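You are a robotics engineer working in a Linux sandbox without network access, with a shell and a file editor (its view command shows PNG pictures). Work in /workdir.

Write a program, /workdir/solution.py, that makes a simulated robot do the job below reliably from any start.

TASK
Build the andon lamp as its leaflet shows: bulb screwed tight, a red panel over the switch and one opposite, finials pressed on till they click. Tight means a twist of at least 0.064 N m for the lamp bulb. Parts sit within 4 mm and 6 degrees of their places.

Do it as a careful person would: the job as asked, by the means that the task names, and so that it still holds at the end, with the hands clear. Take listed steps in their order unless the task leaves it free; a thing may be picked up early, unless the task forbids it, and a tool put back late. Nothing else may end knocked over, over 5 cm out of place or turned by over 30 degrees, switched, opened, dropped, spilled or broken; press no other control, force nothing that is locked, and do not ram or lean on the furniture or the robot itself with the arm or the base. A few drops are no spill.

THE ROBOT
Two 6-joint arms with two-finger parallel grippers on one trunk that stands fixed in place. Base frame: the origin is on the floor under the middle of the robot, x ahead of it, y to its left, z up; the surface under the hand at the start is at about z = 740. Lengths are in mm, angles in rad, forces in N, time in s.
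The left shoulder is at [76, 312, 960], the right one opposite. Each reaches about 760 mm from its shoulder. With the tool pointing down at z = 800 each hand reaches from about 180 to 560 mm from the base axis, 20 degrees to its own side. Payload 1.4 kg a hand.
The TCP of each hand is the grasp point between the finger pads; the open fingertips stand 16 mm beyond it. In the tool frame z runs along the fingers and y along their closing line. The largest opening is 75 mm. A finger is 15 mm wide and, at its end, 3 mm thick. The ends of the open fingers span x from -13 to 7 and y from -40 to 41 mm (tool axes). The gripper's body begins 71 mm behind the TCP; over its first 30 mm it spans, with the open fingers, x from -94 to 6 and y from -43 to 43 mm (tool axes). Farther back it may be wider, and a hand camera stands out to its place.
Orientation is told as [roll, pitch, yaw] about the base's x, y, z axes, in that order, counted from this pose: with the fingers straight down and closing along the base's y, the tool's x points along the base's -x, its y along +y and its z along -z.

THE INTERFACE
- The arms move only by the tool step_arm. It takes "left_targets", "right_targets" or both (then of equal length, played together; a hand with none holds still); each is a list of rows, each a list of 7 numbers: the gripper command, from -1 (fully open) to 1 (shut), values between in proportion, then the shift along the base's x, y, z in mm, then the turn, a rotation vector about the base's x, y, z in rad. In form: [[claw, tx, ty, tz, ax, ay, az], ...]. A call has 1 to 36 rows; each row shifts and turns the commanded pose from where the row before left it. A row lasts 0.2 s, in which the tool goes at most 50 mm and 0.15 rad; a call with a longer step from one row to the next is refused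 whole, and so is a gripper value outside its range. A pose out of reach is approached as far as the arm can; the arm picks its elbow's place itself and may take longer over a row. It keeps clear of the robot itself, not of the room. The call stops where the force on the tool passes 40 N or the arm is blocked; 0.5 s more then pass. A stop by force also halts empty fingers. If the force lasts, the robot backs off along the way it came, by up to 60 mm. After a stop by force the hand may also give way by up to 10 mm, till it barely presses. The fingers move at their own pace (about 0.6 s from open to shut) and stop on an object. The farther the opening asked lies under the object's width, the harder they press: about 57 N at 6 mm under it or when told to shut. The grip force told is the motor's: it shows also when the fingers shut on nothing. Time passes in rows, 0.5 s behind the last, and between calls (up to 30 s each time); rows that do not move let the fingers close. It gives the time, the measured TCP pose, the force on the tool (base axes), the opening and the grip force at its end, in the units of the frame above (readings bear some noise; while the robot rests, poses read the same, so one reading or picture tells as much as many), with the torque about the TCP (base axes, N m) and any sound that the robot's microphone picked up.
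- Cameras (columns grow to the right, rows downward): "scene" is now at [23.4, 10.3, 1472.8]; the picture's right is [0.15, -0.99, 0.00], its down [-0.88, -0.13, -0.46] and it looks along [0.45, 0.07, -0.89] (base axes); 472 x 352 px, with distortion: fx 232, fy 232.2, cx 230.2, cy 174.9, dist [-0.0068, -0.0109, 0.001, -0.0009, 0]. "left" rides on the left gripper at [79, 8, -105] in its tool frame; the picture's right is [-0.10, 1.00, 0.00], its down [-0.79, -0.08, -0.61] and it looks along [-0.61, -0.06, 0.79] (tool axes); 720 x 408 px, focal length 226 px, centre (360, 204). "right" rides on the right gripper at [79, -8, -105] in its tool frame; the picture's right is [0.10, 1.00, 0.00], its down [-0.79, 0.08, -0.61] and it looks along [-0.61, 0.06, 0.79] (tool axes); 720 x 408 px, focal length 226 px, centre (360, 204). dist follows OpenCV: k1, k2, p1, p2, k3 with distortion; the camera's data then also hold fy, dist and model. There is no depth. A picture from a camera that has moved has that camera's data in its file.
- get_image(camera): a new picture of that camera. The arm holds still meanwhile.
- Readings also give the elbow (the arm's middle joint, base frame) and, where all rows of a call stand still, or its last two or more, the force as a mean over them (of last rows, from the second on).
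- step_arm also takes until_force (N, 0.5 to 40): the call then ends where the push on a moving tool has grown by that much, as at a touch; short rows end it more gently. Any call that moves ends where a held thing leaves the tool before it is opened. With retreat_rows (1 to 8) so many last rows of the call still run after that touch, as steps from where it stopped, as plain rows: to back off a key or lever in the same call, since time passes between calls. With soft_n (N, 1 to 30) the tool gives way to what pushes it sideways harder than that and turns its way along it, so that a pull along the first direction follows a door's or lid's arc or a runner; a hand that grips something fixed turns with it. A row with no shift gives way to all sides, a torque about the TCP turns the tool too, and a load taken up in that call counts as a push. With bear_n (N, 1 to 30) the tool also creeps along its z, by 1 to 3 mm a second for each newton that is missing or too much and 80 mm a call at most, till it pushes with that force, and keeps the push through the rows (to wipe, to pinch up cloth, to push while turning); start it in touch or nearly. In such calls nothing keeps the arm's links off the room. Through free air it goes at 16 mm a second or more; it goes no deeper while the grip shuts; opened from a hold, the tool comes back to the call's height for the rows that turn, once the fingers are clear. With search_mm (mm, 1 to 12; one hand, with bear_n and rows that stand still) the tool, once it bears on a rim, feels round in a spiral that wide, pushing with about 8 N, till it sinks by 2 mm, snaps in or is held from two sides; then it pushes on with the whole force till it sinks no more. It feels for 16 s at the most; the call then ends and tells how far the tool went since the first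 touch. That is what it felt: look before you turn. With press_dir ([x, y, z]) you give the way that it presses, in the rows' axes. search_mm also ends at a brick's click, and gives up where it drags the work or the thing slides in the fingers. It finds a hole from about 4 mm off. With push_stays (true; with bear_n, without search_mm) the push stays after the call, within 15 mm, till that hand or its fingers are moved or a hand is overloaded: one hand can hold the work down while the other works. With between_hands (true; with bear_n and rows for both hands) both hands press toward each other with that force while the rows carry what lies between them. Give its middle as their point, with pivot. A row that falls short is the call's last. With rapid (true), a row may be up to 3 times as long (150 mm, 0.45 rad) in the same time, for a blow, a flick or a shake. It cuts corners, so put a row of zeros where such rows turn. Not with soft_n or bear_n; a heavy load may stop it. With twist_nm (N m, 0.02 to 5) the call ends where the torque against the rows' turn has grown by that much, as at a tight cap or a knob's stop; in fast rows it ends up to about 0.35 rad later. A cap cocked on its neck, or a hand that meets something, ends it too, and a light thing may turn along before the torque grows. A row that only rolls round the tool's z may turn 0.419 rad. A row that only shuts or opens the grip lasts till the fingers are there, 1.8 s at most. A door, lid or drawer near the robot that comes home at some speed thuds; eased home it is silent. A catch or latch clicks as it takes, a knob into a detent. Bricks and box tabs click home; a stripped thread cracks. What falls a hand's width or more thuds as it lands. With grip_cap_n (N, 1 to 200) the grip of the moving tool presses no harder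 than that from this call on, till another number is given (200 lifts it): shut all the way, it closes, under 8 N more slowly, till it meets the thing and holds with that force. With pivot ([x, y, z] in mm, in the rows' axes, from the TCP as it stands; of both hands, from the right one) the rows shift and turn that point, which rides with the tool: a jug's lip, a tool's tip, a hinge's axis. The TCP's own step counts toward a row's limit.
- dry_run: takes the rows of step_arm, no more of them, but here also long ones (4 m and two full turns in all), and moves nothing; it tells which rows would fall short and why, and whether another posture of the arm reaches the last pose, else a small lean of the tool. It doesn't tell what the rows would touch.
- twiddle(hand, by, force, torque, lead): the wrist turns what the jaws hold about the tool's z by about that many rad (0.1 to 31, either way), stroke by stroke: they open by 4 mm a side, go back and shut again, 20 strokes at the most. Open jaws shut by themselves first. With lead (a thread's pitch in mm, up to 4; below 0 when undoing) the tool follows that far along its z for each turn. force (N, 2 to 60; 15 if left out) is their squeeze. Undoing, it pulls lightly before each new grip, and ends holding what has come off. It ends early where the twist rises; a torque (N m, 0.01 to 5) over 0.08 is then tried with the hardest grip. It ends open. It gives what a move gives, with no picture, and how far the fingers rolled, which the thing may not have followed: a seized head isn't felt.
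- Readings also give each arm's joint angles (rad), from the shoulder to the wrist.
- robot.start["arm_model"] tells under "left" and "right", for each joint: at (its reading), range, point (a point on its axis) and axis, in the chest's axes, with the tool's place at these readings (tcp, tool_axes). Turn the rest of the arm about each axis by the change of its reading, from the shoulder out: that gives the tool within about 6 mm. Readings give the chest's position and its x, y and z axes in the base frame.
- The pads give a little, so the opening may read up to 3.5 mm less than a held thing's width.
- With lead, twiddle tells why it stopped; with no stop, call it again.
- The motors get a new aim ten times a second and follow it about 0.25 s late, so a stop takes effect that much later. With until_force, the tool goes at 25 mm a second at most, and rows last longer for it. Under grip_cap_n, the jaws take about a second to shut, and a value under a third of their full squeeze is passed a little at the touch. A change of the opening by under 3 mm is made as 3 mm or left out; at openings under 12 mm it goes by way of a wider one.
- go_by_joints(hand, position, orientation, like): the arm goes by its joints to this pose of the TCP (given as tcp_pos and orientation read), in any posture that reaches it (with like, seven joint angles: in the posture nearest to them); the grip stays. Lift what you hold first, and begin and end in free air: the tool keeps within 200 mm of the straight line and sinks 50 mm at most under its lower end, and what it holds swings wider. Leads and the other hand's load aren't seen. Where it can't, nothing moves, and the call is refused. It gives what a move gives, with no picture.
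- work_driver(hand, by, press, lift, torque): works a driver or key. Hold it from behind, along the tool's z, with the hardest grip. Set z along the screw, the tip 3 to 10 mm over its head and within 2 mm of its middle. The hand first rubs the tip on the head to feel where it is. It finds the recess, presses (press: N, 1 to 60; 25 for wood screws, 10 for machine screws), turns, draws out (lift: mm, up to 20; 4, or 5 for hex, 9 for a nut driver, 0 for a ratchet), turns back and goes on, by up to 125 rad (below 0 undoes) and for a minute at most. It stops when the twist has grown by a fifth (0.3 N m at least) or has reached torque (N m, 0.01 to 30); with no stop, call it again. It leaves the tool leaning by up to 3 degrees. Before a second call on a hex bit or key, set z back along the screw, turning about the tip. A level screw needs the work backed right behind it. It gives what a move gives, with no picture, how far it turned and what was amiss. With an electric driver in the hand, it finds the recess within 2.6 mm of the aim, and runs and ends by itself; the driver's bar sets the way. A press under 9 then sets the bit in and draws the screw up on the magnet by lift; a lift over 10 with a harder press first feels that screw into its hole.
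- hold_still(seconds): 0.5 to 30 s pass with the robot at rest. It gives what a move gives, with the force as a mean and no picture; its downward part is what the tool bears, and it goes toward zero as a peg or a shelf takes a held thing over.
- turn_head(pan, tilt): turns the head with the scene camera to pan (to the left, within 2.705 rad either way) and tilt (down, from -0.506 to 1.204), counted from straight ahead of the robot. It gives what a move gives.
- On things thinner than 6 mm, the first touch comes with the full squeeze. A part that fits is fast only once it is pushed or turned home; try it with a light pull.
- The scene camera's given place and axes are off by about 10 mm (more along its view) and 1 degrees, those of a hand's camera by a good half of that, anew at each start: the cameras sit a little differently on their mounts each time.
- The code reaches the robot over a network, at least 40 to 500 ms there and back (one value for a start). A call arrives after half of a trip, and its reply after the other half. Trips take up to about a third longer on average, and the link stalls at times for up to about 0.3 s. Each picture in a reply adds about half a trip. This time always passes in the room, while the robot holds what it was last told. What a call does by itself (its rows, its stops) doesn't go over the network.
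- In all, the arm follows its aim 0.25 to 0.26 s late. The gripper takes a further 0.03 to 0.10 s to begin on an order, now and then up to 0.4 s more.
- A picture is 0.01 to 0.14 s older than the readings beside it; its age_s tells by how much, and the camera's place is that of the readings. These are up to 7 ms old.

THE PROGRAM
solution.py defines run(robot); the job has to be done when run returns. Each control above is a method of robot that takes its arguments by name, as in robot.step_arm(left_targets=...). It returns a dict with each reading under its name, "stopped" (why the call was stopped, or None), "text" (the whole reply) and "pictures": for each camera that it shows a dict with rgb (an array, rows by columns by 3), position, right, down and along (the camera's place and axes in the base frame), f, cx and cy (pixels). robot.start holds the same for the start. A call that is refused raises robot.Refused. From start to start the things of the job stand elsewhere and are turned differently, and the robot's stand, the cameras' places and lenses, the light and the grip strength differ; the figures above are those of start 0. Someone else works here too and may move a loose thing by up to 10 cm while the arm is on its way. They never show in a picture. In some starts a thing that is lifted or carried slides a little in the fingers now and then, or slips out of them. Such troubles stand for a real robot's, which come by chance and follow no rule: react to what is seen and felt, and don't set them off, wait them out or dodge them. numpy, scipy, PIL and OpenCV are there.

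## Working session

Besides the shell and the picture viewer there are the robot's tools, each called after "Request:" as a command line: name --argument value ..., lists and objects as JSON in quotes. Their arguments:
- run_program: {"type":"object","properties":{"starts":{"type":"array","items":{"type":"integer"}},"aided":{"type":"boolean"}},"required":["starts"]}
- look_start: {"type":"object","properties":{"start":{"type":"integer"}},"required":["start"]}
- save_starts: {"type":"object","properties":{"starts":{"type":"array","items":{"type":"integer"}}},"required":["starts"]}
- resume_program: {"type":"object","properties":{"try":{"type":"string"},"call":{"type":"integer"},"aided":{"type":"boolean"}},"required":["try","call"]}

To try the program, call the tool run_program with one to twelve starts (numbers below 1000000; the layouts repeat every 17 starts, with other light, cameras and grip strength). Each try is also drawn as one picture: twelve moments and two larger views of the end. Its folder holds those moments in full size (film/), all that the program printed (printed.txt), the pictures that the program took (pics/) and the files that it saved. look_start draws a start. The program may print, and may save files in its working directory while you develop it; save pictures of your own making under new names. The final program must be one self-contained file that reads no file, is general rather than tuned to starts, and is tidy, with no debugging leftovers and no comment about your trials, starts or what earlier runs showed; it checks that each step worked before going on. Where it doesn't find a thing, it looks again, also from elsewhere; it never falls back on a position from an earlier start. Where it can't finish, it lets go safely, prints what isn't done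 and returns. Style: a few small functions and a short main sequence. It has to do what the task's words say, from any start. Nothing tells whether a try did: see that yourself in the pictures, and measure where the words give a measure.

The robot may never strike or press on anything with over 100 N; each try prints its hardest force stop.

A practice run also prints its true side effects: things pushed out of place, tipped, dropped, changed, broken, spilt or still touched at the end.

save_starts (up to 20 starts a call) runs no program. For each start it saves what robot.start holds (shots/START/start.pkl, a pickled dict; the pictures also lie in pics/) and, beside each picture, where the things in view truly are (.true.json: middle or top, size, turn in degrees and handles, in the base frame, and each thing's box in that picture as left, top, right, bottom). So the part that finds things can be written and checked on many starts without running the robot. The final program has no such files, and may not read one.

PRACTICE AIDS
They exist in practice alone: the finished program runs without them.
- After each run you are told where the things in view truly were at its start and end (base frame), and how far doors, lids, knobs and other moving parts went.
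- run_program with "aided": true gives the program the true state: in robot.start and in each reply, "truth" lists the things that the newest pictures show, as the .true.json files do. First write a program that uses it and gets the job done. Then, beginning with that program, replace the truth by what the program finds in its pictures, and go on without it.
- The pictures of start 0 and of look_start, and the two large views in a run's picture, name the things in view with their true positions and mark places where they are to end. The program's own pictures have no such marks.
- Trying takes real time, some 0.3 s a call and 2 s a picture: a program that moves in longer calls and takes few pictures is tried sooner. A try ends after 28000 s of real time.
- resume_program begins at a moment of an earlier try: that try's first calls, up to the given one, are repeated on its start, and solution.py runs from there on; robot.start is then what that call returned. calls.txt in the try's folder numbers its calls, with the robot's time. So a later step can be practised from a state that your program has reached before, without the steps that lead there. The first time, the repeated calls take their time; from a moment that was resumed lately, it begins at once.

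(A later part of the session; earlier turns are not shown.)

```bash
cd /workdir && cat src/a_geometry.py src/d_kinematics.py src/f_room.py src/j_plan.py
```

```text
"""Builds the andon lamp with two soft, uncalibrated arms.

Everything is measured by fitting solid models to the edges in the pictures.
Poses are 4x4 matrices in mm.  The world frame stands on the board under the
middle of the lamp base, with z up and the switch on the -x side.
"""
import functools
import itertools

import cv2
import numpy as np
from scipy.linalg import block_diag
from scipy.sparse.csgraph import dijkstra
from scipy.spatial import ConvexHull
from scipy.spatial.transform import Rotation

# ---------------------------------------------------------------- poses

inv = np.linalg.inv
norm = np.linalg.norm
X, Y, Z = np.eye(3)
RANDOM = np.random.default_rng(0)


def pose(shift=(0, 0, 0), turn=(0, 0, 0)):
    """The pose with this origin and this rotation vector."""
    T = np.eye(4)
    T[:3, :3] = cv2.Rodrigues(np.array(turn, float))[0]
    T[:3, 3] = shift
    return T


def twist(T):
    """Shift and rotation vector of a pose, as six numbers."""
    return np.r_[T[:3, 3], Rotation.from_matrix(T[:3, :3]).as_rotvec()]


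def nudged(T, step):
    """T shifted and turned about its own origin, along the outer axes."""
    out = pose(turn=step[3:]) @ T
    out[:3, 3] = T[:3, 3] + step[:3]
    return out


def gap(A, B):
    """The step that nudges A onto B."""
    return np.r_[B[:3, 3] - A[:3, 3], twist(B @ inv(A))[3:]]


def slid(distance, way):
    """Shifts along a direction, for any array of distances."""
    T = np.tile(np.eye(4), np.shape(distance) + (1, 1))
    T[..., :3, 3] = np.multiply.outer(distance, way)
    return T


def raised(T, height):
    return slid(height, Z) @ T


def frame(x, y, z, origin):
    T = np.eye(4)
    T[:3] = np.column_stack([x, y, z, origin])
    return T


def apply(T, points):
    return points @ T[:3, :3].T + T[:3, 3]


def slopes(function, size):
    """Derivatives of a pose-valued function of some numbers about zero, one column each."""
    centre = function(np.zeros(size))
    return np.array([gap(centre, function(1e-4 * e)) for e in np.eye(size)]).T / 1e-4


def unit(v):
    return v / np.maximum(norm(v, axis=-1, keepdims=True), 1e-9)


# ---------------------------------------------------------------- solids

COLOURS = dict(
    room=(170, 140, 110), table=(220, 188, 133), felt=(178, 173, 158), dark=(175, 118, 88),
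    light=(243, 228, 186), hole=(35, 25, 20), green=(119, 217, 136), white=(240, 237, 232),
    glass=(240, 235, 222), steel=(180, 165, 150), brass=(204, 164, 68), red=(235, 108, 70),
    cream=(240, 218, 180), black=(60, 55, 55), post=(130, 82, 62), groove=(65, 40, 30))
MATERIAL = {name: i for i, name in enumerate(COLOURS)}
LOG_COLOUR = np.log(np.array(list(COLOURS.values())) + 25.0)
MAX_FACES = 18


def box(material, x, y, z):
    """A block; each span is (from, to), or a width that is centred on zero."""
    spans = [(-s / 2, s / 2) if np.isscalar(s) else s for s in (x, y, z)]
    return [(material, np.array(list(itertools.product(*spans)), float))]


def lathe(material, profile, at=(0, 0)):
    """A round body along z from a profile of (diameter, height) pairs."""
    a = np.arange(16) * np.pi / 8
    rings = [np.c_[at[0] + 0.505 * d * np.cos(a), at[1] + 0.505 * d * np.sin(a), np.full(16, z)]
             for d, z in profile]
    return [(material, np.r_[low, high]) for low, high in zip(rings, rings[1:])]


def placed(solids, T):
    return [(material, apply(T, points)) for material, points in solids]


def faces_and_edges(points):
    """Planes of a convex hull, and its edges with the normals on their two sides."""
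    hull = ConvexHull(points)
    _, first, face = np.unique(hull.equations.round(4) + 0.0, axis=0,
                               return_index=True, return_inverse=True)
    planes, face, edges = hull.equations[first], face.ravel(), []
    for i, k in itertools.product(range(len(face)), range(3)):
        j = hull.neighbors[i, k]
        if face[i] < face[j]:
            a, b = points[np.delete(hull.simplices[i], k)]
            stops = np.linspace(a, b, int(norm(b - a) // 50) + 2)
            edges += [[*ends, *planes[[face[i], face[j]], :3]] for ends in zip(stops, stops[1:])]
    return planes, edges


class Shape:
    """A rigid body made of convex solids."""

    def __init__(self, solids):
        self.solids = solids
        hulls = [faces_and_edges(points) for _, points in solids]
        self.planes = np.array([np.resize(planes, (MAX_FACES, 4)) for planes, _ in hulls])
        self.edges = np.array([edge for _, edges in hulls for edge in edges])
        self.material = np.array([MATERIAL[material] for material, _ in solids])
        self.corners = np.array([box(None, *zip(p.min(0), p.max(0)))[0][1] for _, p in solids])
        self.points = np.concatenate([points for _, points in solids])

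    def planes_at(self, T):
        return self.planes @ inv(T)


# ---------------------------------------------------------------- kinematics

LOWEST = np.array([-2.583, -1.536, 0.035, -1.536, 0.035, -2.059])
HIGHEST = np.array([3.019, 2.059, 3.054, 1.536, 3.107, 2.059])
UPPER_ARM, FOREARM, FOREARM_BEND, WRIST = 264.0, 252.24, 0.2402, 74.0
TOOL_DOWN = np.diag([-1.0, 1, -1, 1])
FLANGE = TOOL_DOWN @ pose([44, 0, 166.3])


def spin(axis, angle):
    """Turns about a coordinate axis, for any array of angles."""
    i, j = (axis + 1) % 3, (axis + 2) % 3
    T = np.tile(np.eye(4), np.shape(angle) + (1, 1))
    T[..., i, i] = T[..., j, j] = np.cos(angle)
    T[..., j, i], T[..., i, j] = np.sin(angle), -np.sin(angle)
    return T


def links(side, q):
    """Poses of forearm, wrist and tool in the robot's frame, for joint angles q[..., 6]."""
    q = np.moveaxis(q, -1, 0)
    shoulder = pose([60, 300 * side, 960]) @ spin(2, -side * q[0]) @ pose(20 * X) @ spin(1, q[1])
    forearm = shoulder @ pose(UPPER_ARM * Z) @ spin(1, q[2] - np.pi / 2)
    wrist = forearm @ pose([245, 0, 60]) @ spin(1, q[3] - np.pi / 2) @ pose(-WRIST * Z)
    return forearm, wrist, wrist @ spin(0, side * (q[4] - np.pi / 2)) @ spin(2, side * q[5]) @ FLANGE


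def joint_angles(side, T):
    """Joint angles for tool poses T[..., 4, 4]; out of reach, the arm comes out stretched."""
    wrist = T @ inv(FLANGE)
    x, y, z = np.moveaxis(wrist[..., :3, 3] - [60, 300 * side, 960], -1, 0)
    heading = np.arctan2(y, x)
    R = spin(2, -heading) @ wrist
    pitch, roll = np.arctan2(R[..., 0, 2], R[..., 2, 2]), np.arctan2(R[..., 1, 0], R[..., 1, 1])
    lean = -np.arcsin(np.clip(R[..., 1, 2], -1, 1))
    out, up = np.hypot(x, y) - 20 + WRIST * np.sin(pitch), z + WRIST * np.cos(pitch)
    span = np.hypot(out, up)
    bend = np.arccos(np.clip((span ** 2 - UPPER_ARM ** 2 - FOREARM ** 2) / (2 * UPPER_ARM * FOREARM), -1, 1))
    shoulder = np.arctan2(out, up) - np.arctan2(FOREARM * np.sin(bend), UPPER_ARM + FOREARM * np.cos(bend))
    elbow = bend + FOREARM_BEND
    return np.stack([-side * heading, shoulder, elbow, pitch - shoulder - elbow + np.pi,
                     side * lean + np.pi / 2, side * roll], -1)


def reach_left(q):
    """How far joint angles lie inside their limits, and from the stretched elbow, in rad."""
    return np.minimum(np.minimum(q - LOWEST, HIGHEST - q).min(-1), 0.5 * (q[..., 2] - FOREARM_BEND - 0.15))


# ---------------------------------------------------------------- keeping clear

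ROOMY = 16.0
TRUNK = Shape(box("black", (-200, 130), 840, (700, 905)) + box("black", (-60, 75), 110, (905, 1600)))
LIMBS = [Shape(box("white", (0, 245), 80, (-35, 100))), Shape(box("black", 80, 90, (-40, 112)))]


@functools.cache
def skin(shape, spacing):
    """Points spread over the faces of a body."""
    points = []
    for _, corners in shape.solids:
        for triangle in corners[ConvexHull(corners).simplices]:
            n = int(norm(triangle - np.roll(triangle, 1, 0), axis=1).max() / spacing * 2) + 1
            points.append([(i, j, n - i - j) for i in range(n + 1) for j in range(n + 1 - i)] @ triangle / n)
    points = np.concatenate(points)
    outermost = points[np.argsort(-norm(points - points.mean(0), axis=1))]
    return outermost[np.unique(outermost // spacing, axis=0, return_index=True)[1]]


@functools.cache
def patches(shape, spacing):
    """The skin of a body in bunches of 16 neighbouring points."""
    bunches, ready = [skin(shape, spacing)], []
    while bunches:
        p = bunches.pop()
        if len(p) <= 16:
            ready.append(np.resize(p, (16, 3)))
        else:
            bunches += np.array_split(p[np.argsort(p[:, np.ptp(p, axis=0).argmax()])], 2)
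    return np.array(ready)


class Obstacles:
    """Bodies in the world, each of their solids taken as a block."""

    def __init__(self, bodies):
        self.into = np.array([pose(-c.mean(0)) @ inv(T) for shape, T in bodies for c in shape.corners])
        self.half = np.concatenate([np.ptp(shape.corners, axis=1) / 2 for shape, _ in bodies])

    @staticmethod
    def distance(local, half):
        out = abs(local) - half
        return norm(np.maximum(out, 0), axis=-1) + np.minimum(out.max(-1), 0)

    def gaps(self, points):
        """Distance from each point to the nearest block."""
        return functools.reduce(np.minimum, (self.distance(apply(T, points), half)
                                             for T, half in zip(self.into, self.half)))

    def clearance(self, shape, poses, spacing, berth=0.0):
        """Free room round a body at each of its poses, less the berth it needs, up to ROOMY."""
        points = patches(shape, spacing)
        centres = points.mean(1)
        radii, middle = norm(points - centres[:, None], axis=2).max(1), centres.mean(0)
        local = self.into @ poses[:, None]
        bound = norm(points - middle, axis=2).max() + berth + ROOMY
        which, block = np.nonzero(self.distance(apply_each(local, middle), self.half) < bound)
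        local, half = local[which, block, :3].transpose(0, 2, 1), self.half[block, None]
        pair, patch = np.nonzero(self.distance(centres @ local[:, :3] + local[:, 3:], half) < radii + berth + ROOMY)
        near = self.distance(points[patch] @ local[pair, :3] + local[pair, 3:], half[pair]).min(1)
        room = np.full(len(poses), ROOMY)
        np.minimum.at(room, which[pair], near - berth)
        return room


def arm_clearance(arm, q, obstacles, width, load=None):
    """Free room round the arm at joint angles q[n]; load is (shape, pose in the tool's frame)."""
    forearm, wrist, tool = np.moveaxis(arm.frames(q), 1, 0)
    parts = [(finger, tool @ slid(s * width / 2, Y), 4, 0) for finger, s in zip(arm.fingers, (1, -1))]
    parts += [(arm.palm, tool, 8, 2), (MOTOR, tool, 10, 3), (BRACKET, tool, 8, 3)]
    parts += [(load[0], tool @ load[1], 6, 0)] if load else []
    limbs = [(shape, T, 16, 6) for shape, T in zip(LIMBS, (forearm, wrist))]
    trunk = Obstacles([(TRUNK, arm.stand)])
    return np.min([obstacles.clearance(*part) for part in parts + limbs]
                  + [trunk.clearance(shape, T, 16, 5) for shape, T, _, _ in parts], axis=0)


def route(start, goal, clearance):
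    """Joint angles to pass on a free way, by a lazy road map."""
    lever = np.array([400, 400, 300, 200, 200, 100])
    ends = np.array([start, goal])
    allowed = 0.8 * np.minimum(clearance(ends), ROOMY) - 1

    def blocked(q):
        need = allowed + 0.08 * norm((q[:, None] - ends) * lever, axis=2)
        return clearance(q) < need.min(1).clip(None, ROOMY - 1)

    def free(a, b):
        return not blocked(np.linspace(a, b, int(norm((b - a) * lever) / 14) + 3)).any()

    if free(start, goal):
        return [goal]
    for size in (100, 300):
        nodes = start + RANDOM.uniform(-0.3, 1.3, (size, 1)).clip(0, 1) * (goal - start)
        nodes += RANDOM.uniform(0.1, 1, (size, 1)) * RANDOM.normal([0, -0.3, -0.1, -0.2, 0, 0], 0.25, (size, 6))
        nodes = nodes[reach_left(nodes) > 0.05]
        nodes = np.r_[ends, nodes[~blocked(nodes)]]
        cost, known = norm((nodes[:, None] - nodes) * lever, axis=2) + 60, set()
        for _ in range(size):
            _, following = dijkstra(cost, indices=1, return_predecessors=True)
            way = [0]
            while way[-1] not in (1, -9999):
                way.append(following[way[-1]])
            if way[-1] != 1:
                break
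            for a, b in zip(way, way[1:]):
                if (a, b) not in known and not free(nodes[a], nodes[b]):
                    cost[a, b] = cost[b, a] = np.inf
                    cost[[a, b]] *= 1.03
                    break
                known.add((a, b))
            else:
                return list(nodes[way[1:]])
    raise Setback("no free way for the arm")


# ---------------------------------------------------------------- choosing grasps

def round_pinches(height, width):
    return [((0, 0, height), np.cos(a) * X + np.sin(a) * Y, width, 0) for a in np.arange(12) * np.pi / 12]


PANEL_PINCHES = [((x, 0, z), Y, 4, abs(x) / 30 + (53 - z) / 30) for x in (-32, -16, 0, 16, 32) for z in (53, 38)]
# For each kind of part: its pinches (middle, closing line, width, price), how far past the middle
# the fingertips may reach, and how many turns about its z axis leave it the same.
HOLDS = {
    "battery": ([((0, 0, 5), Y, 30, 0), ((0, 0, 5), X, 46, 2), ((0, 0, 0), Z, 17, 3), ((0, 0, 0), Y, 30, 1)], (3.5,), 2),
    "holder": (round_pinches(6, 26.5), (8,), 4),
    "bulb": (round_pinches(10.5, 32), (8, 12), 24),
    "post": ([((0, 0, z), axis, 18.5, 0.3 + z / 100) for z in (-30, -5, 20, 40) for axis in (X, Y)], (12,), 4),
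    "red panel": (PANEL_PINCHES, (8,), 2),
    "cream panel": (PANEL_PINCHES, (8,), 2),
    "plain rail": ([((x, 0, 0.5), Y, 18.2, abs(x) / 30) for x in (-35, -18, 0, 18, 35)]
                   + [((x, 0, 0), Z, 11, 0.5) for x in (-30, 0, 30, -68, 68)], (3.5, 2), 2),
    "lipped rail": ([((x, 0, 5), Y, 18.2, abs(x) / 30) for x in (-35, -18, 0, 18, 35)]
                    + [((x, 0, 0), Z, 22, 0.5) for x in (-25, 0, 25)]
                    + [((x, 0, 5.5), Z, 11, 1.0) for x in (-68, 68)], (4, 7), 2),
    "finial": (round_pinches(-2, 15.6), (2, 4), 24),
}
# The ways of lying, as in LOOKS, in which a part may be put down.
PUT_DOWN = {kind: [0] for kind in HOLDS} | {"holder": [0, 1], "red panel": [], "cream panel": []}
# A grasp: the tool's pose in the part's frame, the width held, a price, and the length of the approach.
GRASP = np.dtype([("tool", float, (4, 4)), ("width", float), ("price", float), ("approach", float)])
SPARE, LIFT, HOVER = 13.0, 30.0, 12.0


@functools.cache
def grasps(kind):
    """All ways to hold a kind of part."""
    pinches, overlaps, turns = HOLDS[kind]
    rows = []
    for (middle, axis, width, price), sign, overlap in itertools.product(pinches, (1, -1), overlaps):
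        for angle in np.linspace(0, 2 * np.pi, 36 if turns == 24 else 48, endpoint=False):
            z = pose(turn=angle * axis)[:3, :3] @ (Y if axis[2] else -Z)
            T = frame(np.cross(sign * axis, z), sign * axis, z, middle - (16 - overlap) * z)
            x, y, z = apply(inv(T), skin(SHAPES[kind], 3)).T
            bumps = (x < 8) & (x > -9 - 0.9 * (16 - z)) & (z < 17.5) & (abs(y) > width / 2 + 1.5)
            bumps |= (z < -58) & (x > -98) & (x < 12) | (z < -88) & (x < 108) & (x > 0)
            if not bumps.any():
                approach = np.clip(42 - z[(x < 8) & (x > -30)].min(), 40, 100)
                rows.append((T, width, price + 0.05 * (max(overlaps) - overlap), approach))
    return np.array(rows, GRASP)


def alike(kind, T):
    """All poses in which a part looks as it does at T."""
    return T @ spin(2, np.arange(HOLDS[kind][2]) * 2 * np.pi / HOLDS[kind][2])


def height_of_hand(arm, tools, widths):
    """How far the hand stays above the board or the table."""
    corners = [(finger.points[:12], s / 2) for finger, s in zip(arm.fingers, (1, -1))]
    corners += [(shape.points[::step] - 3 * Z, 0) for shape, step in ((arm.palm, 1), (MOTOR, 2), (BRACKET, 1))]
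    points = np.concatenate([p + np.multiply.outer(widths * s, Y)[:, None] for p, s in corners], axis=1)
    points = points @ tools[:, :3, :3].transpose(0, 2, 1) + tools[:, None, :3, 3]
    height = points[..., 2] - ground(points)
    return np.minimum(height[:, :24].min(1), height[:, 24:].min(1) - 6)


def stance_costs(arm, obstacles, poses, holds, rise, prices=0, limit=200):
    """Costs[pose, grasp] of holding a part at these poses with these grasps: infinite where the arm cannot
    reach or has no room to come and go, along its fingers when empty and straight up with the part."""
    tool = (poses[:, None] @ holds["tool"]).reshape(-1, 4, 4)
    prices = np.broadcast_to(prices + holds["price"], (len(poses), len(holds))).ravel()
    cost, holds = np.full(len(tool), np.inf), np.tile(holds, len(poses))
    rows = np.flatnonzero((tool[:, 2, 2] < 0.05) & np.isfinite(prices))
    rows = rows[arm.rough_reach(tool[rows]) > -0.12]
    rows = rows[np.argsort(prices[rows] + tool[rows, 2, 2] + RANDOM.uniform(0, 3, len(rows)))[:12 * limit]]
    above = height_of_hand(arm, tool[rows], holds["width"][rows] + SPARE)
    rows, above = rows[above > 0.5], above[above > 0.5]
    if len(rows):
        tool, back = tool[rows], -holds["approach"][rows]
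        q, reach = arm.angles(np.stack([tool, tool @ slid(back / 2, Z), tool @ slid(back, Z),
                                        raised(tool, rise / 2), raised(tool, rise)]))
        reach = np.where(np.ptp(q, axis=0).max(1) < 0.9, reach.min(0), -1)
        tilt = np.arccos(-tool[:, 2, 2].clip(-1, 1))
        rough = prices[rows] + 12 * (0.2 - reach).clip(0) + 1.2 * tilt ** 2 + 0.6 / above.clip(0.3, 6)
        keep = np.flatnonzero(reach > 0.03)
        keep = keep[np.argsort(rough[keep] + RANDOM.uniform(0, 2, len(keep)))]
        for batch in np.array_split(keep, len(keep) // limit + 1):
            if len(batch) and np.isfinite(cost).sum() < limit / 3:
                width = np.tile(holds["width"][rows[batch]] + SPARE, 5)
                room = arm_clearance(arm, q[:, batch].reshape(-1, 6), obstacles, width).reshape(5, -1).min(0)
                cost[rows[batch]] = np.where(room > 1, rough[batch] + 6 / room.clip(0.5, 12), np.inf)
    return cost.reshape(len(poses), -1)


class Move:
    """Take a part with this arm and grasp, and bring it to this pose: its seat, or a rest on the board."""

    def __init__(self, cost=np.inf, arm=None, hold=None, goal=None):
        self.cost, self.arm, self.hold, self.goal, self.rest = cost, arm, hold, goal, None


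def cheapest(moves):
    return min(moves, key=lambda move: move.cost, default=Move())


def first_holds(bench, part, at=None):
    """For each arm that can take a part, or that holds it: the grasps, priced for taking it."""
    for arm in bench.arms:
        if arm.held is part and at is None:
            return [(arm, np.array([(inv(part.pose), arm.width, 0, arm.approach)], GRASP))]
    found = []
    for arm in bench.arms:
        holds, poses = grasps(part.kind).copy(), (part.pose if at is None else at)[None]
        holds["price"] = stance_costs(arm, bench.obstacles([part]), poses, holds, LIFT, limit=400)[0]
        found += [(arm, holds[np.isfinite(holds["price"])])]
    return [(arm, holds) for arm, holds in found if len(holds)]


def best_move(bench, part, options, goals, rise, prices=0):
    """The cheapest way to bring a part to one of the goals with one of the arms and grasps on offer."""
    moves = []
    for arm, holds in options:
        cost = stance_costs(arm, bench.obstacles([part]), goals, holds, rise, np.reshape(prices, (-1, 1)))
        goal, k = np.unravel_index(cost.argmin(), cost.shape)
        moves.append(Move(cost[goal, k], arm, holds[k], goals[goal]))
    return cheapest(moves)


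def free_spots(bench, part, rest, count):
    """Poses, drawn at random, in which a part could be put down on the board with room round it."""
    poses = spin(2, RANDOM.uniform(0, 2 * np.pi, 600)) @ resting(part.kind, rest)
    poses[:, :2, 3] = RANDOM.uniform([-170, -400], [90, 400], (600, 2))
    room = bench.obstacles([part]).clearance(part.shape, poses, 10, berth=25)
    on_board = ground(apply_each(poses[:, None], part.shape.points[::3])).min(1) == 0
    return poses[np.argsort(-room - 100 * on_board)[:min(count, (on_board & (room > 0)).sum())]]


def detour(bench, part, options, onward):
    """A move that puts a part down where the function onward finds the rest of its way cheap."""
    moves = []
    for _, rest in itertools.product(range(8), PUT_DOWN[part.kind]):
        spots = free_spots(bench, part, rest, 4)
        if len(spots):
            moves.append(best_move(bench, part, options, np.concatenate([alike(part.kind, T) for T in spots]), LIFT))
            if moves[-1].cost < np.inf:
                moves[-1].cost += min(onward(bench, part, moves[-1].goal), 99)
                moves[-1].rest = rest
            if sum(move.cost < 25 for move in moves) > 2:
                break
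    return cheapest(moves)
```

```bash
cd /workdir && cat src/c_vision.py src/h_find.py src/l_survey.py
```

```text
# ---------------------------------------------------------------- fitting models to pictures

class View:
    """One picture, with the pose of the camera that took it."""

    def __init__(self, picture):
        self.f, self.centre = picture["f"], np.array([picture["cx"], picture["cy"]]) - 0.5
        self.rgb = picture["rgb"]
        if "dist" in picture:
            K = np.array([[self.f, 0, self.centre[0]], [0, self.f, self.centre[1]], [0, 0, 1]])
            self.rgb = cv2.undistort(self.rgb, K, np.array(picture["dist"]))
        self.size = np.array(self.rgb.shape[1::-1])
        self.told = frame(*(unit(np.array(picture[k])) for k in ("right", "down", "along")),
                          picture["position"])
        self.pose = self.told
        self.blurred = {}

    def smooth(self, sigma):
        if sigma not in self.blurred:
            self.blurred[sigma] = cv2.GaussianBlur(self.rgb.astype(np.float32), (0, 0), sigma)
        return self.blurred[sigma]

    def sample(self, uv, sigma=0.6):
        """Colours at the pixels uv[rows, columns]."""
        uv = uv.astype(np.float32)
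        return cv2.remap(self.smooth(sigma), uv[..., 0], uv[..., 1], cv2.INTER_LINEAR,
                         borderMode=cv2.BORDER_REPLICATE)

    def sees(self, bodies):
        """The bodies of the world in the camera's frame."""
        world = inv(self.pose)
        return [(shape, world @ T) for shape, T in bodies]

    def project(self, p):
        return self.centre + self.f * p[..., :2] / np.maximum(p[..., 2:], 1.0)

    def rays(self, uv):
        return np.c_[(uv - self.centre) / self.f, np.ones(len(uv))]

    def holds(self, uv, border=3):
        return ((uv > border) & (uv < self.size - 1 - border)).all(-1)

    def cast(self, bodies, uv):
        """Depth, body, material and normal of what each pixel shows.

        bodies lists (shape, pose in the camera's frame).
        """
        planes = np.concatenate([s.planes_at(T) for s, T in bodies]).astype(np.float32)
        corners = np.concatenate([apply(T, s.corners) for s, T in bodies])
        owner = np.concatenate([np.full(len(s.planes), i) for i, (s, _) in enumerate(bodies)])
        materials = np.concatenate([s.material for s, _ in bodies])
        seen, ahead = self.project(corners), corners[..., 2] > 1
        low = np.where(ahead.all(1)[:, None], seen.min(1), -np.inf)
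        high = np.where(ahead.all(1)[:, None], seen.max(1), np.inf)
        u, v = uv[:, :1], uv[:, 1:]
        ray, solid = np.nonzero((u > low[:, 0]) & (u < high[:, 0]) & (v > low[:, 1])
                                & (v < high[:, 1]) & ahead.any(1))
        p = planes[solid]
        slope = (p[..., :3] @ self.rays(uv).astype(np.float32)[ray, :, None])[..., 0] + 1e-12
        reach = -p[..., 3] / slope
        entry = np.where(slope < 0, reach, -1e9)
        near = entry.max(1)
        hits = np.flatnonzero((near < np.where(slope > 0, reach, 1e9).min(1)) & (near > 1))
        hits = hits[np.argsort(-near[hits])]
        depth, body = np.full(len(uv), 1e4), np.full(len(uv), -1)
        material, normal = np.zeros(len(uv), int), np.zeros((len(uv), 3))
        depth[ray[hits]], body[ray[hits]] = near[hits], owner[solid[hits]]
        material[ray[hits]] = materials[solid[hits]]
        normal[ray[hits]] = p[hits, entry[hits].argmax(1), :3]
        return depth, body, material, normal


def edge_points(view, shape, T, spacing):
    """Points along the edges of a body that face the camera, with the edges' directions."""
    a, b = apply(T, shape.edges[:, 0]), apply(T, shape.edges[:, 1])
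    normals = shape.edges[:, 2:] @ T[:3, :3].T
    facing = np.einsum("ijk,ik->ij", normals, a) < 0
    sharp = (normals[:, 0] * normals[:, 1]).sum(1) < 0.5
    wanted = (facing[:, 0] != facing[:, 1]) | (facing.all(1) & sharp)
    pixels = norm(np.cross(b - a, unit(a + b)), axis=1) * view.f / np.maximum(norm(a + b, axis=1) / 2, 50)
    total = np.cumsum(np.minimum(pixels, 600) * wanted)
    marks = np.arange(spacing / 2, total[-1], spacing)
    edge = np.searchsorted(total, marks)
    along = (total[edge] - marks) / np.minimum(pixels, 600)[edge]
    start, span = shape.edges[edge, 0], shape.edges[edge, 1] - shape.edges[edge, 0]
    return start + along[:, None] * span, unit(span)


class Outline:
    """The visible edge points of some bodies in a view, with the colour step expected at each."""

    def __init__(self, view, bodies, others, spacing):
        self.view = view
        found = [edge_points(view, shape, T, spacing) for shape, T in bodies]
        body = np.concatenate([np.full(len(p), i) for i, (p, _) in enumerate(found)])
        local = np.concatenate([p for p, _ in found])
        point = np.concatenate([apply(T, p) for (_, T), (p, _) in zip(bodies, found)])
        way = np.concatenate([d @ T[:3, :3].T for (_, T), (_, d) in zip(bodies, found)])
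        uv = view.project(point)
        normal = unit(view.project(point + 0.1 * way) - uv) @ [[0, 1], [-1, 0]]
        keep = np.flatnonzero(view.holds(uv) & (point[:, 2] > 20))
        offsets = np.array([-1.6, -0.1, 0.1, 1.6])[:, None, None]
        probes = (uv[keep] + offsets * normal[keep]).reshape(-1, 2)
        depth, owner, material, face = (a.reshape(4, len(keep), *a.shape[1:])
                                        for a in view.cast(bodies + others, probes))
        up = inv(view.pose)[:3, 2]
        colour = LOG_COLOUR[material] + np.where(owner < 0, 0, 0.35 * (face @ up - 1))[..., None]
        step, at_edge = colour[3] - colour[0], colour[2] - colour[1]
        z = point[keep, 2]
        own = ((owner[1:3] == body[keep]) & (abs(depth[1:3] - z) < 1 + 0.01 * z)).any(0)
        own &= depth[1:3].min(0) > z - 1 - 0.01 * z
        jump = abs(depth[2] - depth[1]) > 4 + 0.02 * z
        fold = (face[1] * face[2]).sum(1) < 0.5
        good = own & ((norm(at_edge, axis=1) > 0.15) | jump | fold) & (norm(step - at_edge, axis=1) < 0.5)
        good &= (material[[0, 3]] != MATERIAL["black"]).any(0)
        backdrop = (owner[[0, 3]] < 0).any(0)
        self.signed = (norm(step, axis=1) > np.where(backdrop, 0.9, 0.3))[good]
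        self.step = unit(step[good])
        self.weight = np.where(norm(step, axis=1) > 0.3, 1.0, np.where(backdrop, 0.6, 0.3))[good]
        keep = keep[good]
        self.body, self.local, self.normal = body[keep], local[keep], normal[keep]

    def __len__(self):
        return len(self.body)

    def pixels(self, poses):
        T = np.array(poses)[self.body]
        return self.view.project(np.einsum("nij,nj->ni", T[:, :3, :3], self.local) + T[:, :3, 3])

    def contrast(self, before, after):
        """How much the colours on the two sides of each point look like its edge."""
        step = np.log((after + 25) / (before + 25))
        along = np.einsum("nkc,nc->nk", step, self.step)
        size = np.sqrt(np.einsum("nkc,nkc->nk", step, step))
        return np.where(self.signed[:, None], np.maximum(along, 0), size)

    def scores(self, uv, sigma):
        """Edge scores from 0 to 1 at trial pixels uv[point, trial]."""
        reach = max(1.0, sigma) * self.normal[:, None]
        c = self.contrast(self.view.sample(uv - reach, sigma), self.view.sample(uv + reach, sigma))
        return c / (c + 0.25)

    def measure(self, uv, reach):
        """Offset along the normal to the nearest good edge, and the trust in it."""
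        s = np.arange(-reach - 1.5, reach + 1.51, 0.25)
        line = uv[:, None] + s[:, None] * self.normal[:, None]
        side = self.normal[:, None, ::-1] * [1, -1]
        colours = sum(self.view.sample(line + k * side) for k in (-1, 0, 1)) / 3
        before, after, s = colours[:, :-6], colours[:, 6:], s[3:-3]
        contrast = self.contrast(before, after)
        slope = norm(after - before, axis=2) * (contrast > 0.02)
        peak = (slope[:, 1:-1] >= slope[:, :-2]) & (slope[:, 1:-1] > slope[:, 2:])
        merit = peak * np.sqrt(contrast[:, 1:-1]) * np.exp(-0.5 * (s[1:-1] / (0.7 * reach)) ** 2)
        i, k = np.arange(len(uv)), merit.argmax(1) + 1
        low, mid, high = slope[i, k - 1], slope[i, k], slope[i, k + 1]
        offset = s[k] + 0.125 * np.clip((high - low) / (2 * mid - low - high + 1e-6), -1, 1)
        trust = np.clip((contrast[i, k] - 0.04) / 0.2, 0, 1) * (merit.max(1) > 0)
        return offset, trust


class Fit:
    """Fits the numbers x of a model to pictures, given a normal prior about zero.

    model(x) gives, for each view, the (shape, pose in the camera's frame) to be
    matched; others holds what may hide them or lie behind them.  faith tells how
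    much each body counts in the fine fit.
    """

    def __init__(self, views, model, others, sigma, spacing=4.0, faith=None):
        self.views, self.model, self.others, self.spacing = views, model, others, spacing
        self.faith = np.ones(99) if faith is None else np.array(faith)
        sigma = np.array(sigma, float)
        self.root = np.diag(sigma) if sigma.ndim == 1 else np.linalg.cholesky(sigma)
        self.y = np.zeros(len(sigma))
        self.information = np.eye(len(sigma))

    @property
    def x(self):
        return self.root @ self.y

    @property
    def covariance(self):
        return self.root @ inv(self.information) @ self.root.T

    def trace(self, spacing):
        outlines = [Outline(view, bodies, others, spacing)
                    for view, bodies, others in zip(self.views, self.model(self.x), self.others)]
        self.outlines = outlines
        return sum(map(len, outlines)) > 3

    def pixels(self, y):
        return [o.pixels([T for _, T in bodies])
                for o, bodies in zip(self.outlines, self.model(self.root @ y))]

    def linearised(self):
        """For each view that shows something: outline, pixels and their derivatives."""
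        uv = self.pixels(self.y)
        moved = [self.pixels(self.y + 0.01 * e) for e in np.eye(len(self.y))]
        return [(o, uv[i], np.stack([100 * (m[i] - uv[i]) for m in moved], -1))
                for i, o in enumerate(self.outlines) if len(o)]

    def search(self, blurs=(3.0, 2.0, 1.2), trials=400, spread=1.0):
        """Coarse alignment by sampling, from blurred to sharp."""
        cover = np.eye(len(self.y)) * spread ** 2
        for sigma in blurs:
            if not self.trace(2 * self.spacing):
                break
            terms, mean = self.linearised(), np.zeros(len(self.y))
            total = sum(o.weight.sum() for o, _, _ in terms)
            for _ in range(3):
                steps = RANDOM.multivariate_normal(mean, cover, trials)
                steps[0] = mean
                score = sum(o.weight @ o.scores(uv[:, None] + (J @ steps.T).transpose(0, 2, 1), sigma)
                            for o, uv, J in terms) / total
                best = steps[np.argsort(0.003 * ((self.y + steps) ** 2).sum(1) - score)[:trials // 20]]
                mean = best[:trials // 60].mean(0)
                cover = 0.3 * cover + (best - mean).T @ (best - mean) / len(best)
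            self.y = self.y + mean
        return self

    def unsure(self):
        """By about how many pixels the prior leaves the outlines open."""
        if not self.trace(3 * self.spacing):
            return 0
        return np.percentile(np.concatenate([norm(J, axis=(1, 2)) for _, _, J in self.linearised()]), 80)

    def align(self):
        """Searches as widely as the prior asks for, then refines."""
        unsure = self.unsure()
        blurs = [blur for blur in (8, 5, 3, 2, 1.2) if blur < 0.8 * unsure]
        return self.search(blurs, 900 if unsure > 8 else 300).refine()

    def refine(self, reaches=(3.0, 2.0, 1.5)):
        """Robust least squares on the edges found near the model's own."""
        for reach in reaches:
            if not self.trace(self.spacing):
                break
            terms = self.linearised()
            J = np.concatenate([np.einsum("ni,nik->nk", o.normal, D) for o, _, D in terms])
            offset, trust = np.concatenate([o.measure(uv, reach) for o, uv, _ in terms], axis=1)
            trust = trust * np.concatenate([self.faith[o.body] * o.weight / np.sqrt(1 + np.bincount(o.body)[o.body] / 60)
                                            for o, _, _ in terms])
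            step = np.zeros(len(self.y))
            for scale in reach * np.array([0.6, 0.4, 0.3, 0.3]):
                w = trust / (1 + ((offset - J @ step) / scale) ** 2) ** 2 / 0.7 ** 2
                self.information = np.eye(len(step)) + J.T @ (w[:, None] * J)
                step = np.linalg.solve(self.information, J.T @ (w * offset) - self.y)
            self.y = self.y + step
        return self

    def support(self):
        """For each body: the share of its visible outline that the pictures confirm, and its length."""
        self.trace(self.spacing)
        count = len(self.model(self.x)[0])
        found, total = np.zeros(count), np.zeros(count)
        for o, uv in zip(self.outlines, self.pixels(self.y)):
            if len(o):
                offset, trust = o.measure(uv, 2.0)
                found += np.bincount(o.body, o.weight * trust * np.exp(-(offset / 0.9) ** 2), count)
                total += np.bincount(o.body, o.weight, count)
        return found / (total + 2), total * self.spacing


# ---------------------------------------------------------------- looking round

def ground(points):
    """Height of the board or the table under points."""
    x, y = points[..., 0], points[..., 1]
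    return np.where((x > FELT[0][0] - 3) & (x < FELT[0][1] + 3) & (abs(y) < FELT[1][1] + 3), 0.0, TABLE_TOP)


def floor_grid(step, height):
    """Points this high over all places where a part may lie."""
    points = np.mgrid[-270:235:step, -540:600:step, 0:1].reshape(3, -1).T.astype(float)
    points[:, 2] = ground(points) + height
    return points


def sharpness(view, camera, points, bodies):
    """Pixels per mm with which a camera would show the points; zero where they are hidden."""
    seen = apply(inv(camera), points)
    uv = view.project(seen)
    shown = view.holds(uv, 10) & (seen[:, 2] > 30)
    shown[shown] = view.cast(bodies, uv[shown])[0] > seen[shown, 2] - 2
    return shown * view.f / np.maximum(seen[:, 2], 30)


def best_viewpoint(bench, arm, points, wish, distance, lowest=70):
    """Joint angles from which the hand camera shows most of the points that are wished for."""
    lens = View(bench.robot.start["pictures"][arm.name])
    hand = [(shape, inv(arm.mount) @ T) for shape, T in arm.hand()]
    best = 0, None
    for q in viewpoints(bench, arm, points[wish > 0.3 * wish.max()], distance, lowest)[:40]:
        camera = arm.frames(q)[2] @ arm.mount
        bodies = [(shape, inv(camera) @ T) for shape, T in bench.bodies()] + hand
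        worth = (wish * sharpness(lens, camera, points, bodies).clip(0, 1.2)).sum()
        worth /= 1 + 0.15 * abs(q - arm.q).max()
        if worth > best[0]:
            best = worth, q
    return best[1]


def get_bearings(bench):
    """Parks the arms, calibrates the hand cameras and finds the board."""
    for arm in bench.arms:
        views, widths = [View(bench.robot.start["pictures"][arm.name])], [arm.width]
        arm.claw = 0.6
        arm.move([PARKED])
        calibrate_mount(arm, views + [arm.picture()], widths + [arm.width])
    for pan, tilt in ((None, None), (0.1, 1.0), (-0.2, 0.9), (0.4, 0.9)):
        if pan is not None:
            bench.robot.turn_head(pan=pan, tilt=tilt)
        view = bench.head_view()
        if bench.find_board(view):
            bench.find_leaflet(view)
            return view
    raise Setback("the board with the lamp base is not in sight")


# ---------------------------------------------------------------- searching the bench

KIT = {"battery": 1, "holder": 1, "bulb": 1, "plain rail": 2, "lipped rail": 2, "finial": 4,
       "post": 4, "red panel": 2, "cream panel": 2}


def missing(bench):
    return [kind for kind, count in KIT.items() for _ in range(count - sum(t.kind == kind for t in bench.things))]


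def places_near(point, radius):
    places = floor_grid(4, 10)
    return places[norm(places[:, :2] - point[:2], axis=1) < radius]


def note_parts(bench, views, places, least):
    """Adds the missing parts that the pictures show clearly enough."""
    absent = set()
    for kind in missing(bench):
        part = None if kind in absent else detect(bench, kind, views, places)
        if part and part.merit > least:
            bench.things.append(part)
            print("  found", kind, part.pose[:3, 3].round(), part.rest, part.flat, round(part.merit, 2))  #dbg
        else:
            absent.add(kind)


def look_round(bench, views, centre, radius, shots, kind=None):
    """Takes pictures round a point from ever new places, till the missing parts, or one of a kind, are found."""
    points = floor_grid(30, 8)
    points = points[(bench.obstacles().gaps(points) > 5) & (norm(points[:, :2] - centre[:2], axis=1) < radius)]
    wish, wanted = np.ones(len(points)), missing(bench).count(kind)
    for least, distance in ((0.33, (270, 380)), (0.3, (200, 300)), (0.25, (170, 270))):
        for arm in sorted(bench.arms, key=lambda arm: -abs(arm.q - PARKED).max()):
            for _ in range(shots):
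                q = best_viewpoint(bench, arm, points, wish, distance)
                if q is not None:
                    bench.travel(arm, q, shake=False)
                    view = bench.look(arm)
                    views += [study(bench, view)] * view.placed
                    shown = sharpness(view, view.pose, points, view.sees(bench.bodies()) + view.others)
                    wish *= 1 - 0.7 * shown.clip(0, 1.2) * view.placed
        note_parts(bench, views, places_near(centre, radius), least)
        if not missing(bench) or missing(bench).count(kind) < wanted:
            return


def survey(bench):
    """Gets the bearings of both arms, and looks for all parts."""
    views = [study(bench, get_bearings(bench))]
    base = np.array([[x, y, BASE_TOP] for x, y in 70 * np.array(CORNERS)])
    for arm in bench.arms:
        for _ in range(4):
            bench.travel(arm, best_viewpoint(bench, arm, base + Z, np.ones(4), (330, 420), 215), shake=False)
            view = bench.look(arm)
            if view.placed:
                views.append(study(bench, view))
                break
        else:
            raise Setback(f"the {arm.name} hand's camera does not find the board")
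    look_round(bench, views, 0 * X, 700, 3)
```

```bash
cd /workdir && cat src/i_detect.py hooks.py mk.py lg.sh ed.py; ls
```

```text
# ---------------------------------------------------------------- finding loose parts

UPRIGHT, ON_SIDE, ON_END, UPSIDE_DOWN = (pose(turn=np.pi / 2 * t) for t in (0 * X, X, Y, 2 * X))
# For each kind of part: its main material, and the ways in which it can lie.
LOOKS = {
    "battery": ("green", [UPRIGHT, pose(turn=0.55 * X), ON_SIDE, ON_END]),
    "holder": ("white", [UPRIGHT, ON_SIDE, UPSIDE_DOWN]),
    "bulb": ("glass", [ON_END, pose(turn=2.1 * Y)]),
    "plain rail": ("dark", [UPRIGHT, ON_SIDE]),
    "lipped rail": ("light", [UPRIGHT, ON_SIDE, UPSIDE_DOWN]),
    "finial": ("brass", [UPRIGHT, ON_END]),
    "post": ("post", [ON_END]),
    "red panel": ("red", [ON_SIDE]),
    "cream panel": ("cream", [ON_SIDE]),
}
ROUND = ("bulb", "finial")
HUES = np.array([[1, -1, 0], [0, -1, 1], [1 / 3, 1 / 3, 1 / 3]], np.float32).T
LYING_FLAT = np.array([3, 3, 0.3, 0.005, 0.005, 0.12])
LYING_ASLANT = np.array([3, 3, 3, 0.12, 0.12, 0.12])


def coarse_grid(view):
    return np.mgrid[2:view.size[1]:4, 2:view.size[0]:4][::-1].transpose(1, 2, 0)


def mask(view, bodies):
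    """For every fourth pixel, the depth up to which a part would show apart from the bodies, and their material."""
    uv = coarse_grid(view)
    depth, _, material, _ = view.cast(bodies, uv.reshape(-1, 2))
    low = apply(view.pose, view.rays(uv.reshape(-1, 2)) * depth[:, None])[:, 2] < 1
    floor = low & np.isin(material, [MATERIAL[name] for name in ("felt", "table", "light")])
    depth = np.where(floor, depth + 25, depth - 45).reshape(uv.shape[:2])
    return cv2.erode(depth, np.ones((2, 2))), material.reshape(uv.shape[:2])


def study(bench, view):
    """Prepares a picture for finding parts: masks what stands there anyway, and takes colours against the felt."""
    view.open, material = mask(view, view.sees(bench.bodies(bench.loose())) + view.others)
    tint = np.log(view.smooth(0.7) + 25) @ HUES
    felt = tint[2::4, 2::4][material == MATERIAL["felt"]]
    usual = LOG_COLOUR[MATERIAL["felt"]] @ HUES
    view.tint = tint - (np.percentile(felt, 55, axis=0) if len(felt) > 50 else usual).astype(np.float32)
    return view


def likeness(tint, material):
    """How much colours look like a material, from 0 to 1."""
    mean = (LOG_COLOUR[MATERIAL[material]] - LOG_COLOUR[MATERIAL["felt"]]) @ HUES
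    spread = [0.05, 0.05, 0.1 if mean[2] > 0 else 0.25] + np.array([0.25, 0.25, 0.1]) * abs(mean)
    off = (tint - mean.astype(np.float32)) / spread.astype(np.float32)
    off[..., 2] *= np.where(off[..., 2] < 0, 0.7, 1).astype(np.float32)
    return 1 / (1 + np.einsum("...i,...i", off, off) / 6) ** 2


def probe(view, points):
    """Colours at points[n, m] of the world, and the weight of each: zero where it is hidden."""
    seen = apply(inv(view.pose).astype(np.float32), points.astype(np.float32))
    uv = view.project(seen).astype(np.float32)
    cell = (uv / 4).astype(int)
    depth = view.depth[cell[..., 1].clip(0, len(view.depth) - 1), cell[..., 0].clip(0, view.depth.shape[1] - 1)]
    z = np.maximum(seen[..., 2], 1)
    weight = (view.holds(uv) & (z > 30) & (z < depth)) * np.minimum(view.f / z, 1.5)
    return np.concatenate([cv2.remap(view.tint, rows, None, cv2.INTER_LINEAR)
                           for rows in np.array_split(uv, len(uv) // 30000 + 1)]), weight


def resting(kind, rest):
    """A part lying on z = 0 in one of its ways."""
    T = LOOKS[kind][1][rest]
    return raised(T, -apply(T, SHAPES[kind].points)[:, 2].min())


@functools.cache
def stencil(kind, rest):
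    """Points of a part just inside and just outside its outline as seen from above; of a round part, from the side."""
    T = ON_END if kind in ROUND else LOOKS[kind][1][rest]
    above = View(dict(f=9000, cx=100.5, cy=100.5, rgb=np.zeros((201, 201, 3)),
                      right=X, down=-Y, along=-Z, position=9000 * Z))
    uv = np.mgrid[:201, :201][::-1].reshape(2, -1).T
    depth = above.cast([(SHAPES[kind], inv(above.pose) @ T)], uv)[0].reshape(201, 201)
    inset = cv2.distanceTransform((depth < 9100).astype(np.uint8), cv2.DIST_L2, 5)
    ring = cv2.findContours((inset > 3).astype(np.uint8), cv2.RETR_EXTERNAL, cv2.CHAIN_APPROX_NONE)[0][0][:, 0]
    count = 12 + len(ring) // 16
    u, v = ring[np.arange(count) * len(ring) // count].T
    dv, du = np.gradient(cv2.GaussianBlur(inset, (0, 0), 1.5))
    inside = np.c_[u - 100, 100 - v, (9000 - depth[v, u]) * (kind not in ROUND)]
    outside = inside + 7 * unit(np.c_[-du[v, u], dv[v, u], np.zeros(count)])
    return apply(inv(T), inside), apply(inv(T), outside)


def stencil_scores(kind, rest, poses, views):
    """How well the pictures show a part's colour inside its outline and another outside, at each pose."""
    inside, outside = stencil(kind, rest)
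    axes, places = poses[:, :3, :3].transpose(0, 2, 1).copy(), poses[:, None, :3, 3]
    score, total = 0, 0.5 * len(inside)
    for view in views:
        if kind in ROUND:
            axes[:, 1] = unit(np.cross(axes[:, 2], places[:, 0] - view.pose[:3, 3]))
        (a, weight), (b, _) = probe(view, inside @ axes + places), probe(view, outside @ axes + places)
        contrast, like = np.sqrt(np.einsum("...i,...i", a - b, a - b)), likeness(a, LOOKS[kind][0])
        if kind == "bulb":
            like = np.where(inside[:, 2] < -12, likeness(a, "steel"), like)
        score += (weight * like * contrast / (contrast + 0.15)).sum(1)
        total += weight.sum(1)
    return score / total


def proposals(kind, views, places):
    """Likely poses of a kind of part near the places, the best first, each with its way of lying."""
    material, rests = LOOKS[kind]
    round_about = 16 * np.array([0 * X, X, Y, -X, -Y])
    salience, total = 0, 0.5
    for view in views:
        tint, weight = probe(view, places[:, None] + round_about)
        contrast = norm(tint[:, 1:] - tint[:, :1], axis=2).max(1)
        salience += weight[:, 0] * likeness(tint[:, 0], material) * contrast / (contrast + 0.15)
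        total += weight[:, 0]
    chance = (salience / total) ** 4 + 1e-12
    found = []
    for rest in range(len(rests)):
        T, inside = resting(kind, rest), stencil(kind, rest)[0]
        n = 300 * len(inside) if len(places) > 5000 else 80 * len(inside)
        poses = spin(2, RANDOM.uniform(0, 2 * np.pi, n)) @ T
        anchors = apply_each(poses, inside[RANDOM.integers(len(inside), size=n)] * RANDOM.uniform(0.6, 1, (n, 1)))
        poses[:, :2, 3] += (places[RANDOM.choice(len(places), n, p=chance / chance.sum())] - anchors)[:, :2]
        poses[:, 2, 3] += ground(poses[:, :3, 3])
        size = norm(inside, axis=1).max()
        for jitter in (1.0, 0.7, 0.4, 0.25, 0):
            scores = stencil_scores(kind, rest, poses, views)
            best = distinct(poses, scores, 0.3 * size, 16 if jitter else 8)
            poses, scores = poses[best], scores[best]
            if jitter:
                poses = np.concatenate([poses, jittered(np.repeat(poses, 40, axis=0), size, jitter)])
        found += [(score, rest, T) for score, T in zip(scores, poses)]
    return sorted(found, key=lambda item: -item[0])


def distinct(poses, scores, apart, count):
    """Indices of the best poses that differ in place or heading."""
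    marks = np.c_[poses[:, :3, 3] / apart, 0.8 * poses[:, :2, 2], 0.02 * apart * poses[:, :2, 0]]
    scores, chosen = scores.copy(), []
    while len(chosen) < count and scores.max() >= 0:
        chosen.append(scores.argmax())
        scores[norm(marks - marks[chosen[-1]], axis=1) < 1] = -1
    return chosen


def jittered(poses, size, scale):
    steps = RANDOM.normal(0, scale, (len(poses), 6))
    turns = Rotation.from_rotvec(steps[:, 3:] * [3, 3, 6] / max(size, 20)).as_matrix()
    out = poses.copy()
    out[:, :3, :3] = turns @ poses[:, :3, :3]
    out[:, :3, 3] += steps[:, :3] * [3, 3, 2]
    out[:, :2, 3] += poses[:, :2, 0] * RANDOM.normal(0, scale * size / 8, (len(poses), 1))
    return out


def fitted(kind, T, spread, views, bodies, blurs=(2, 1.2)):
    """A part fitted to pictures from a first guess, with the share of its outline that they confirm."""
    def model(x):
        return [[(SHAPES[kind], inv(view.pose) @ nudged(T, x))] for view in views]

    others = [view.sees(bodies) + view.others for view in views]
    fit = Fit(views, model, others, spread, 3.0).search(blurs, 90 * len(blurs)).refine()
    part = Thing(kind, nudged(T, fit.x))
    part.cover, part.share, part.length = fit.covariance, *(value[0] for value in fit.support())
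    return part


def settled(kind, rest, T, views, bodies):
    """The better of two fits: lying flat on the board or the table, or lying aslant."""
    flat = resting(kind, rest)
    turn = T @ inv(flat)
    flat = pose([*T[:2, 3], 0], np.arctan2(turn[1, 0] - turn[0, 1], turn[0, 0] + turn[1, 1]) * Z) @ flat
    points = apply(flat, skin(SHAPES[kind], 6))
    flat = raised(flat, np.percentile(ground(points[points[:, 2] < 2.5]), 60))
    level, aslant = (fitted(kind, *guess, views, bodies) for guess in ((flat, LYING_FLAT), (T, LYING_ASLANT)))
    level.share += 0.04 + 1.5 / norm(SHAPES[kind].points, axis=1).max()
    part = max(level, aslant, key=lambda part: part.share)
    part.merit = part.share * np.sqrt(stencil_scores(kind, rest, part.pose[None], views)[0])
    part.merit *= 1.4 if kind == "bulb" else 1
    part.rest, part.flat = rest, part is level
    return part


def detect(bench, kind, views, places, hint=None):
    """A part of this kind that the pictures show near the places and that is not known yet, or None."""
    bodies = bench.bodies()
    known, loose = Obstacles(bodies), [(t.shape, t.pose) for t in bench.loose()]
    for view in views:
        view.depth = np.minimum(view.open, mask(view, view.sees(loose))[0]) if loose else view.open
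    places = places[known.gaps(places) > 3]
    for leaflet in (t for t in bench.things if t.kind == "leaflet"):
        x, y, _ = apply(inv(leaflet.pose), places).T
        places = places[(x < 0) | (abs(y) > 215)]
    guesses, reach = proposals(kind, views, places), 6 + 0.4 * norm(SHAPES[kind].points, axis=1).max()
    if hint:
        guesses.insert(0, (max(guesses[0][0], 0.15), hint.rest, hint.pose))
    for _ in range(4):
        if not guesses or guesses[0][0] < 0.15:
            break
        place = guesses[0][2][:3, 3]
        here = [g for g in guesses if norm(g[2][:3, 3] - place) < reach]
        guesses = [g for g in guesses if norm(g[2][:3, 3] - place) >= reach]
        rivals = [g for g in here if g[0] > 0.65 * here[0][0]][:6]
        best = sorted(views, key=lambda view: -probe(view, place[None, None] + 8 * np.eye(3))[1].sum())[:3]
        part = max((settled(kind, rest, T, best, bodies) for _, rest, T in rivals), key=lambda p: p.merit)
        if (part.merit > 0.25 or hint and part.share > 0.45 and part.merit > 0.12) and known.gaps(part.pose[None, :3, 3])[0] > 0:
            return part
    return None
import sys,os,time; sys.path.insert(0,'/workdir')
import rec
np.set_printoptions(precision=1,suppress=True,linewidth=200)
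def said(reply):
    return ' | '.join(l for l in reply['text'].split('\n') if not l.startswith(('time','left','right','chest','head pan','truth')))[:260]
def checkpoint(bench,seats,seat):
    n=bench.robot.n; print(f'== {seat.kind} {seat.local[:2,3]} call {n} t={max(a.reply["time"] for a in bench.arms):.0f} cpu={time.process_time():.0f}',flush=True)
    rec.dump((bench,seats),f'state{n}.pkl',globals())
def resume(bench,seats,survey):
    if not RESUME: survey(bench); return bench,seats
    bench.robot.n=RESUME[1]
    b,old=rec.restore(f'/workdir/runs/{RESUME[0]}/state{RESUME[1]}.pkl',globals(),bench.robot); seats=lamp_seats(b.base)
    for s,o in zip(seats,old): s.part=o.part
    return b,seats
import builtins,traceback
LOG=open('log.txt','w')
def print(*a,**k): builtins.print(*([f'[{REC[0].n}]'] if REC else []),*a,file=LOG,flush=True)
REC=[]
def mm(g): return g*[1,1,1,1e3,1e3,1e3]
START=int(os.getcwd().split('start')[-1]) if 'start' in os.getcwd() else 0
NAMES={'battery pack':'battery','bulb holder':'holder','lamp bulb':'bulb','brass finial':'finial','plain rail':'plain rail','lipped rail':'lipped rail','lamp post':'post','red lamp panel':'red panel','cream lamp panel':'cream panel'}
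def true(kind,p):
    """true place less p, yaw, tilt"""
    r=REC[0]
    if not r.truth: return ''
    if not hasattr(true,'base'):
        import lay; d=os.getcwd(); os.chdir('/workdir'); true.base=lay.base(START%17); os.chdir(d)
    c=[(np.array(t['centre'])-true.base-p,t['yaw'],t['tilt']) for t in r.truth if NAMES.get(t['name'])==kind]
    return min(c,key=lambda c:norm(c[0])) if c else ''
"""mk.py -> final file; mk.py - -> with debugging; mk.py RUNDIR CALL -> for resume_program; mk.py exp.py"""
import glob,sys
s=''.join(open(f).read() for f in sorted(glob.glob('/workdir/src/[a-z]_*.py'))); a=sys.argv[1:]
if a:
    s+='\n'+open('/workdir/hooks.py').read()+(open(a[0]).read() if a[0].endswith('.py') else '')
    s+=f'\nRESUME={(a[-2],int(a[-1])) if len(a)>1 else None}'
    s+='''
_run=run
def run(robot):
    open('prog.py','w').write(open('/workdir/solution.py').read())
    REC.append(rec.Rec(robot))
    try: _run(REC[0])
    except SystemExit: pass
    except Exception: print(traceback.format_exc()); builtins.print('CRASH')
'''
else: s=''.join(l for l in s.splitlines(True) if '#dbg' not in l)
open('/workdir/solution.py','w').write(s); compile(s,'solution.py','exec'); print(s.count('\n'),'lines')
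# lg.sh RUN START [from-call to-call] [grep pattern]
awk -v a=${3:-0} -v b=${4:-99999} '{n=substr($1,2)+0; if (substr($1,1,1)!="[" || n>=a && n<=b) print}' /workdir/runs/$(printf %03d $1)_start$2/log.txt | grep -v " found " | grep -E "${5:-.}" | sed 's/  */ /g; s/array//g; s/\[ /[/g; s/\. / /g; s/\.\]/]/g; s/ \]/]/g' | cut -c1-${W:-220}
def sub(f,a,b):
    f='/workdir/'+f; s=open(f).read(); assert a in s,(f,a); open(f,'w').write(s.replace(a,b))
def between(f,a,b,new):
    f='/workdir/'+f; s=open(f).read(); i=s.index(a); j=s.index(b,i) if b else len(s); open(f,'w').write(s[:i]+new+s[j:])
__pycache__
bundle.py
dat.py
dbg.py
dev.py
ed.py
ex.py
grip.pkl
hooks.py
kin.py
lay.py
lg.sh
lv.py
mk.py
mont.py
pics
pl.py
rec.py
runs
scene.pkl
shots
solution.py
src
start0
t1.py
t10.py
t11.py
t12.py
t13.py
t14.py
t15.py
t16.py
t17.py
t18.py
t19.py
t2.py
t20.py
t21.py
t22.py
t3.py
t4.py
t5.py
t6.py
t7.py
t8.py
t9.py
toy.py
v
x1.py
x2.py
```

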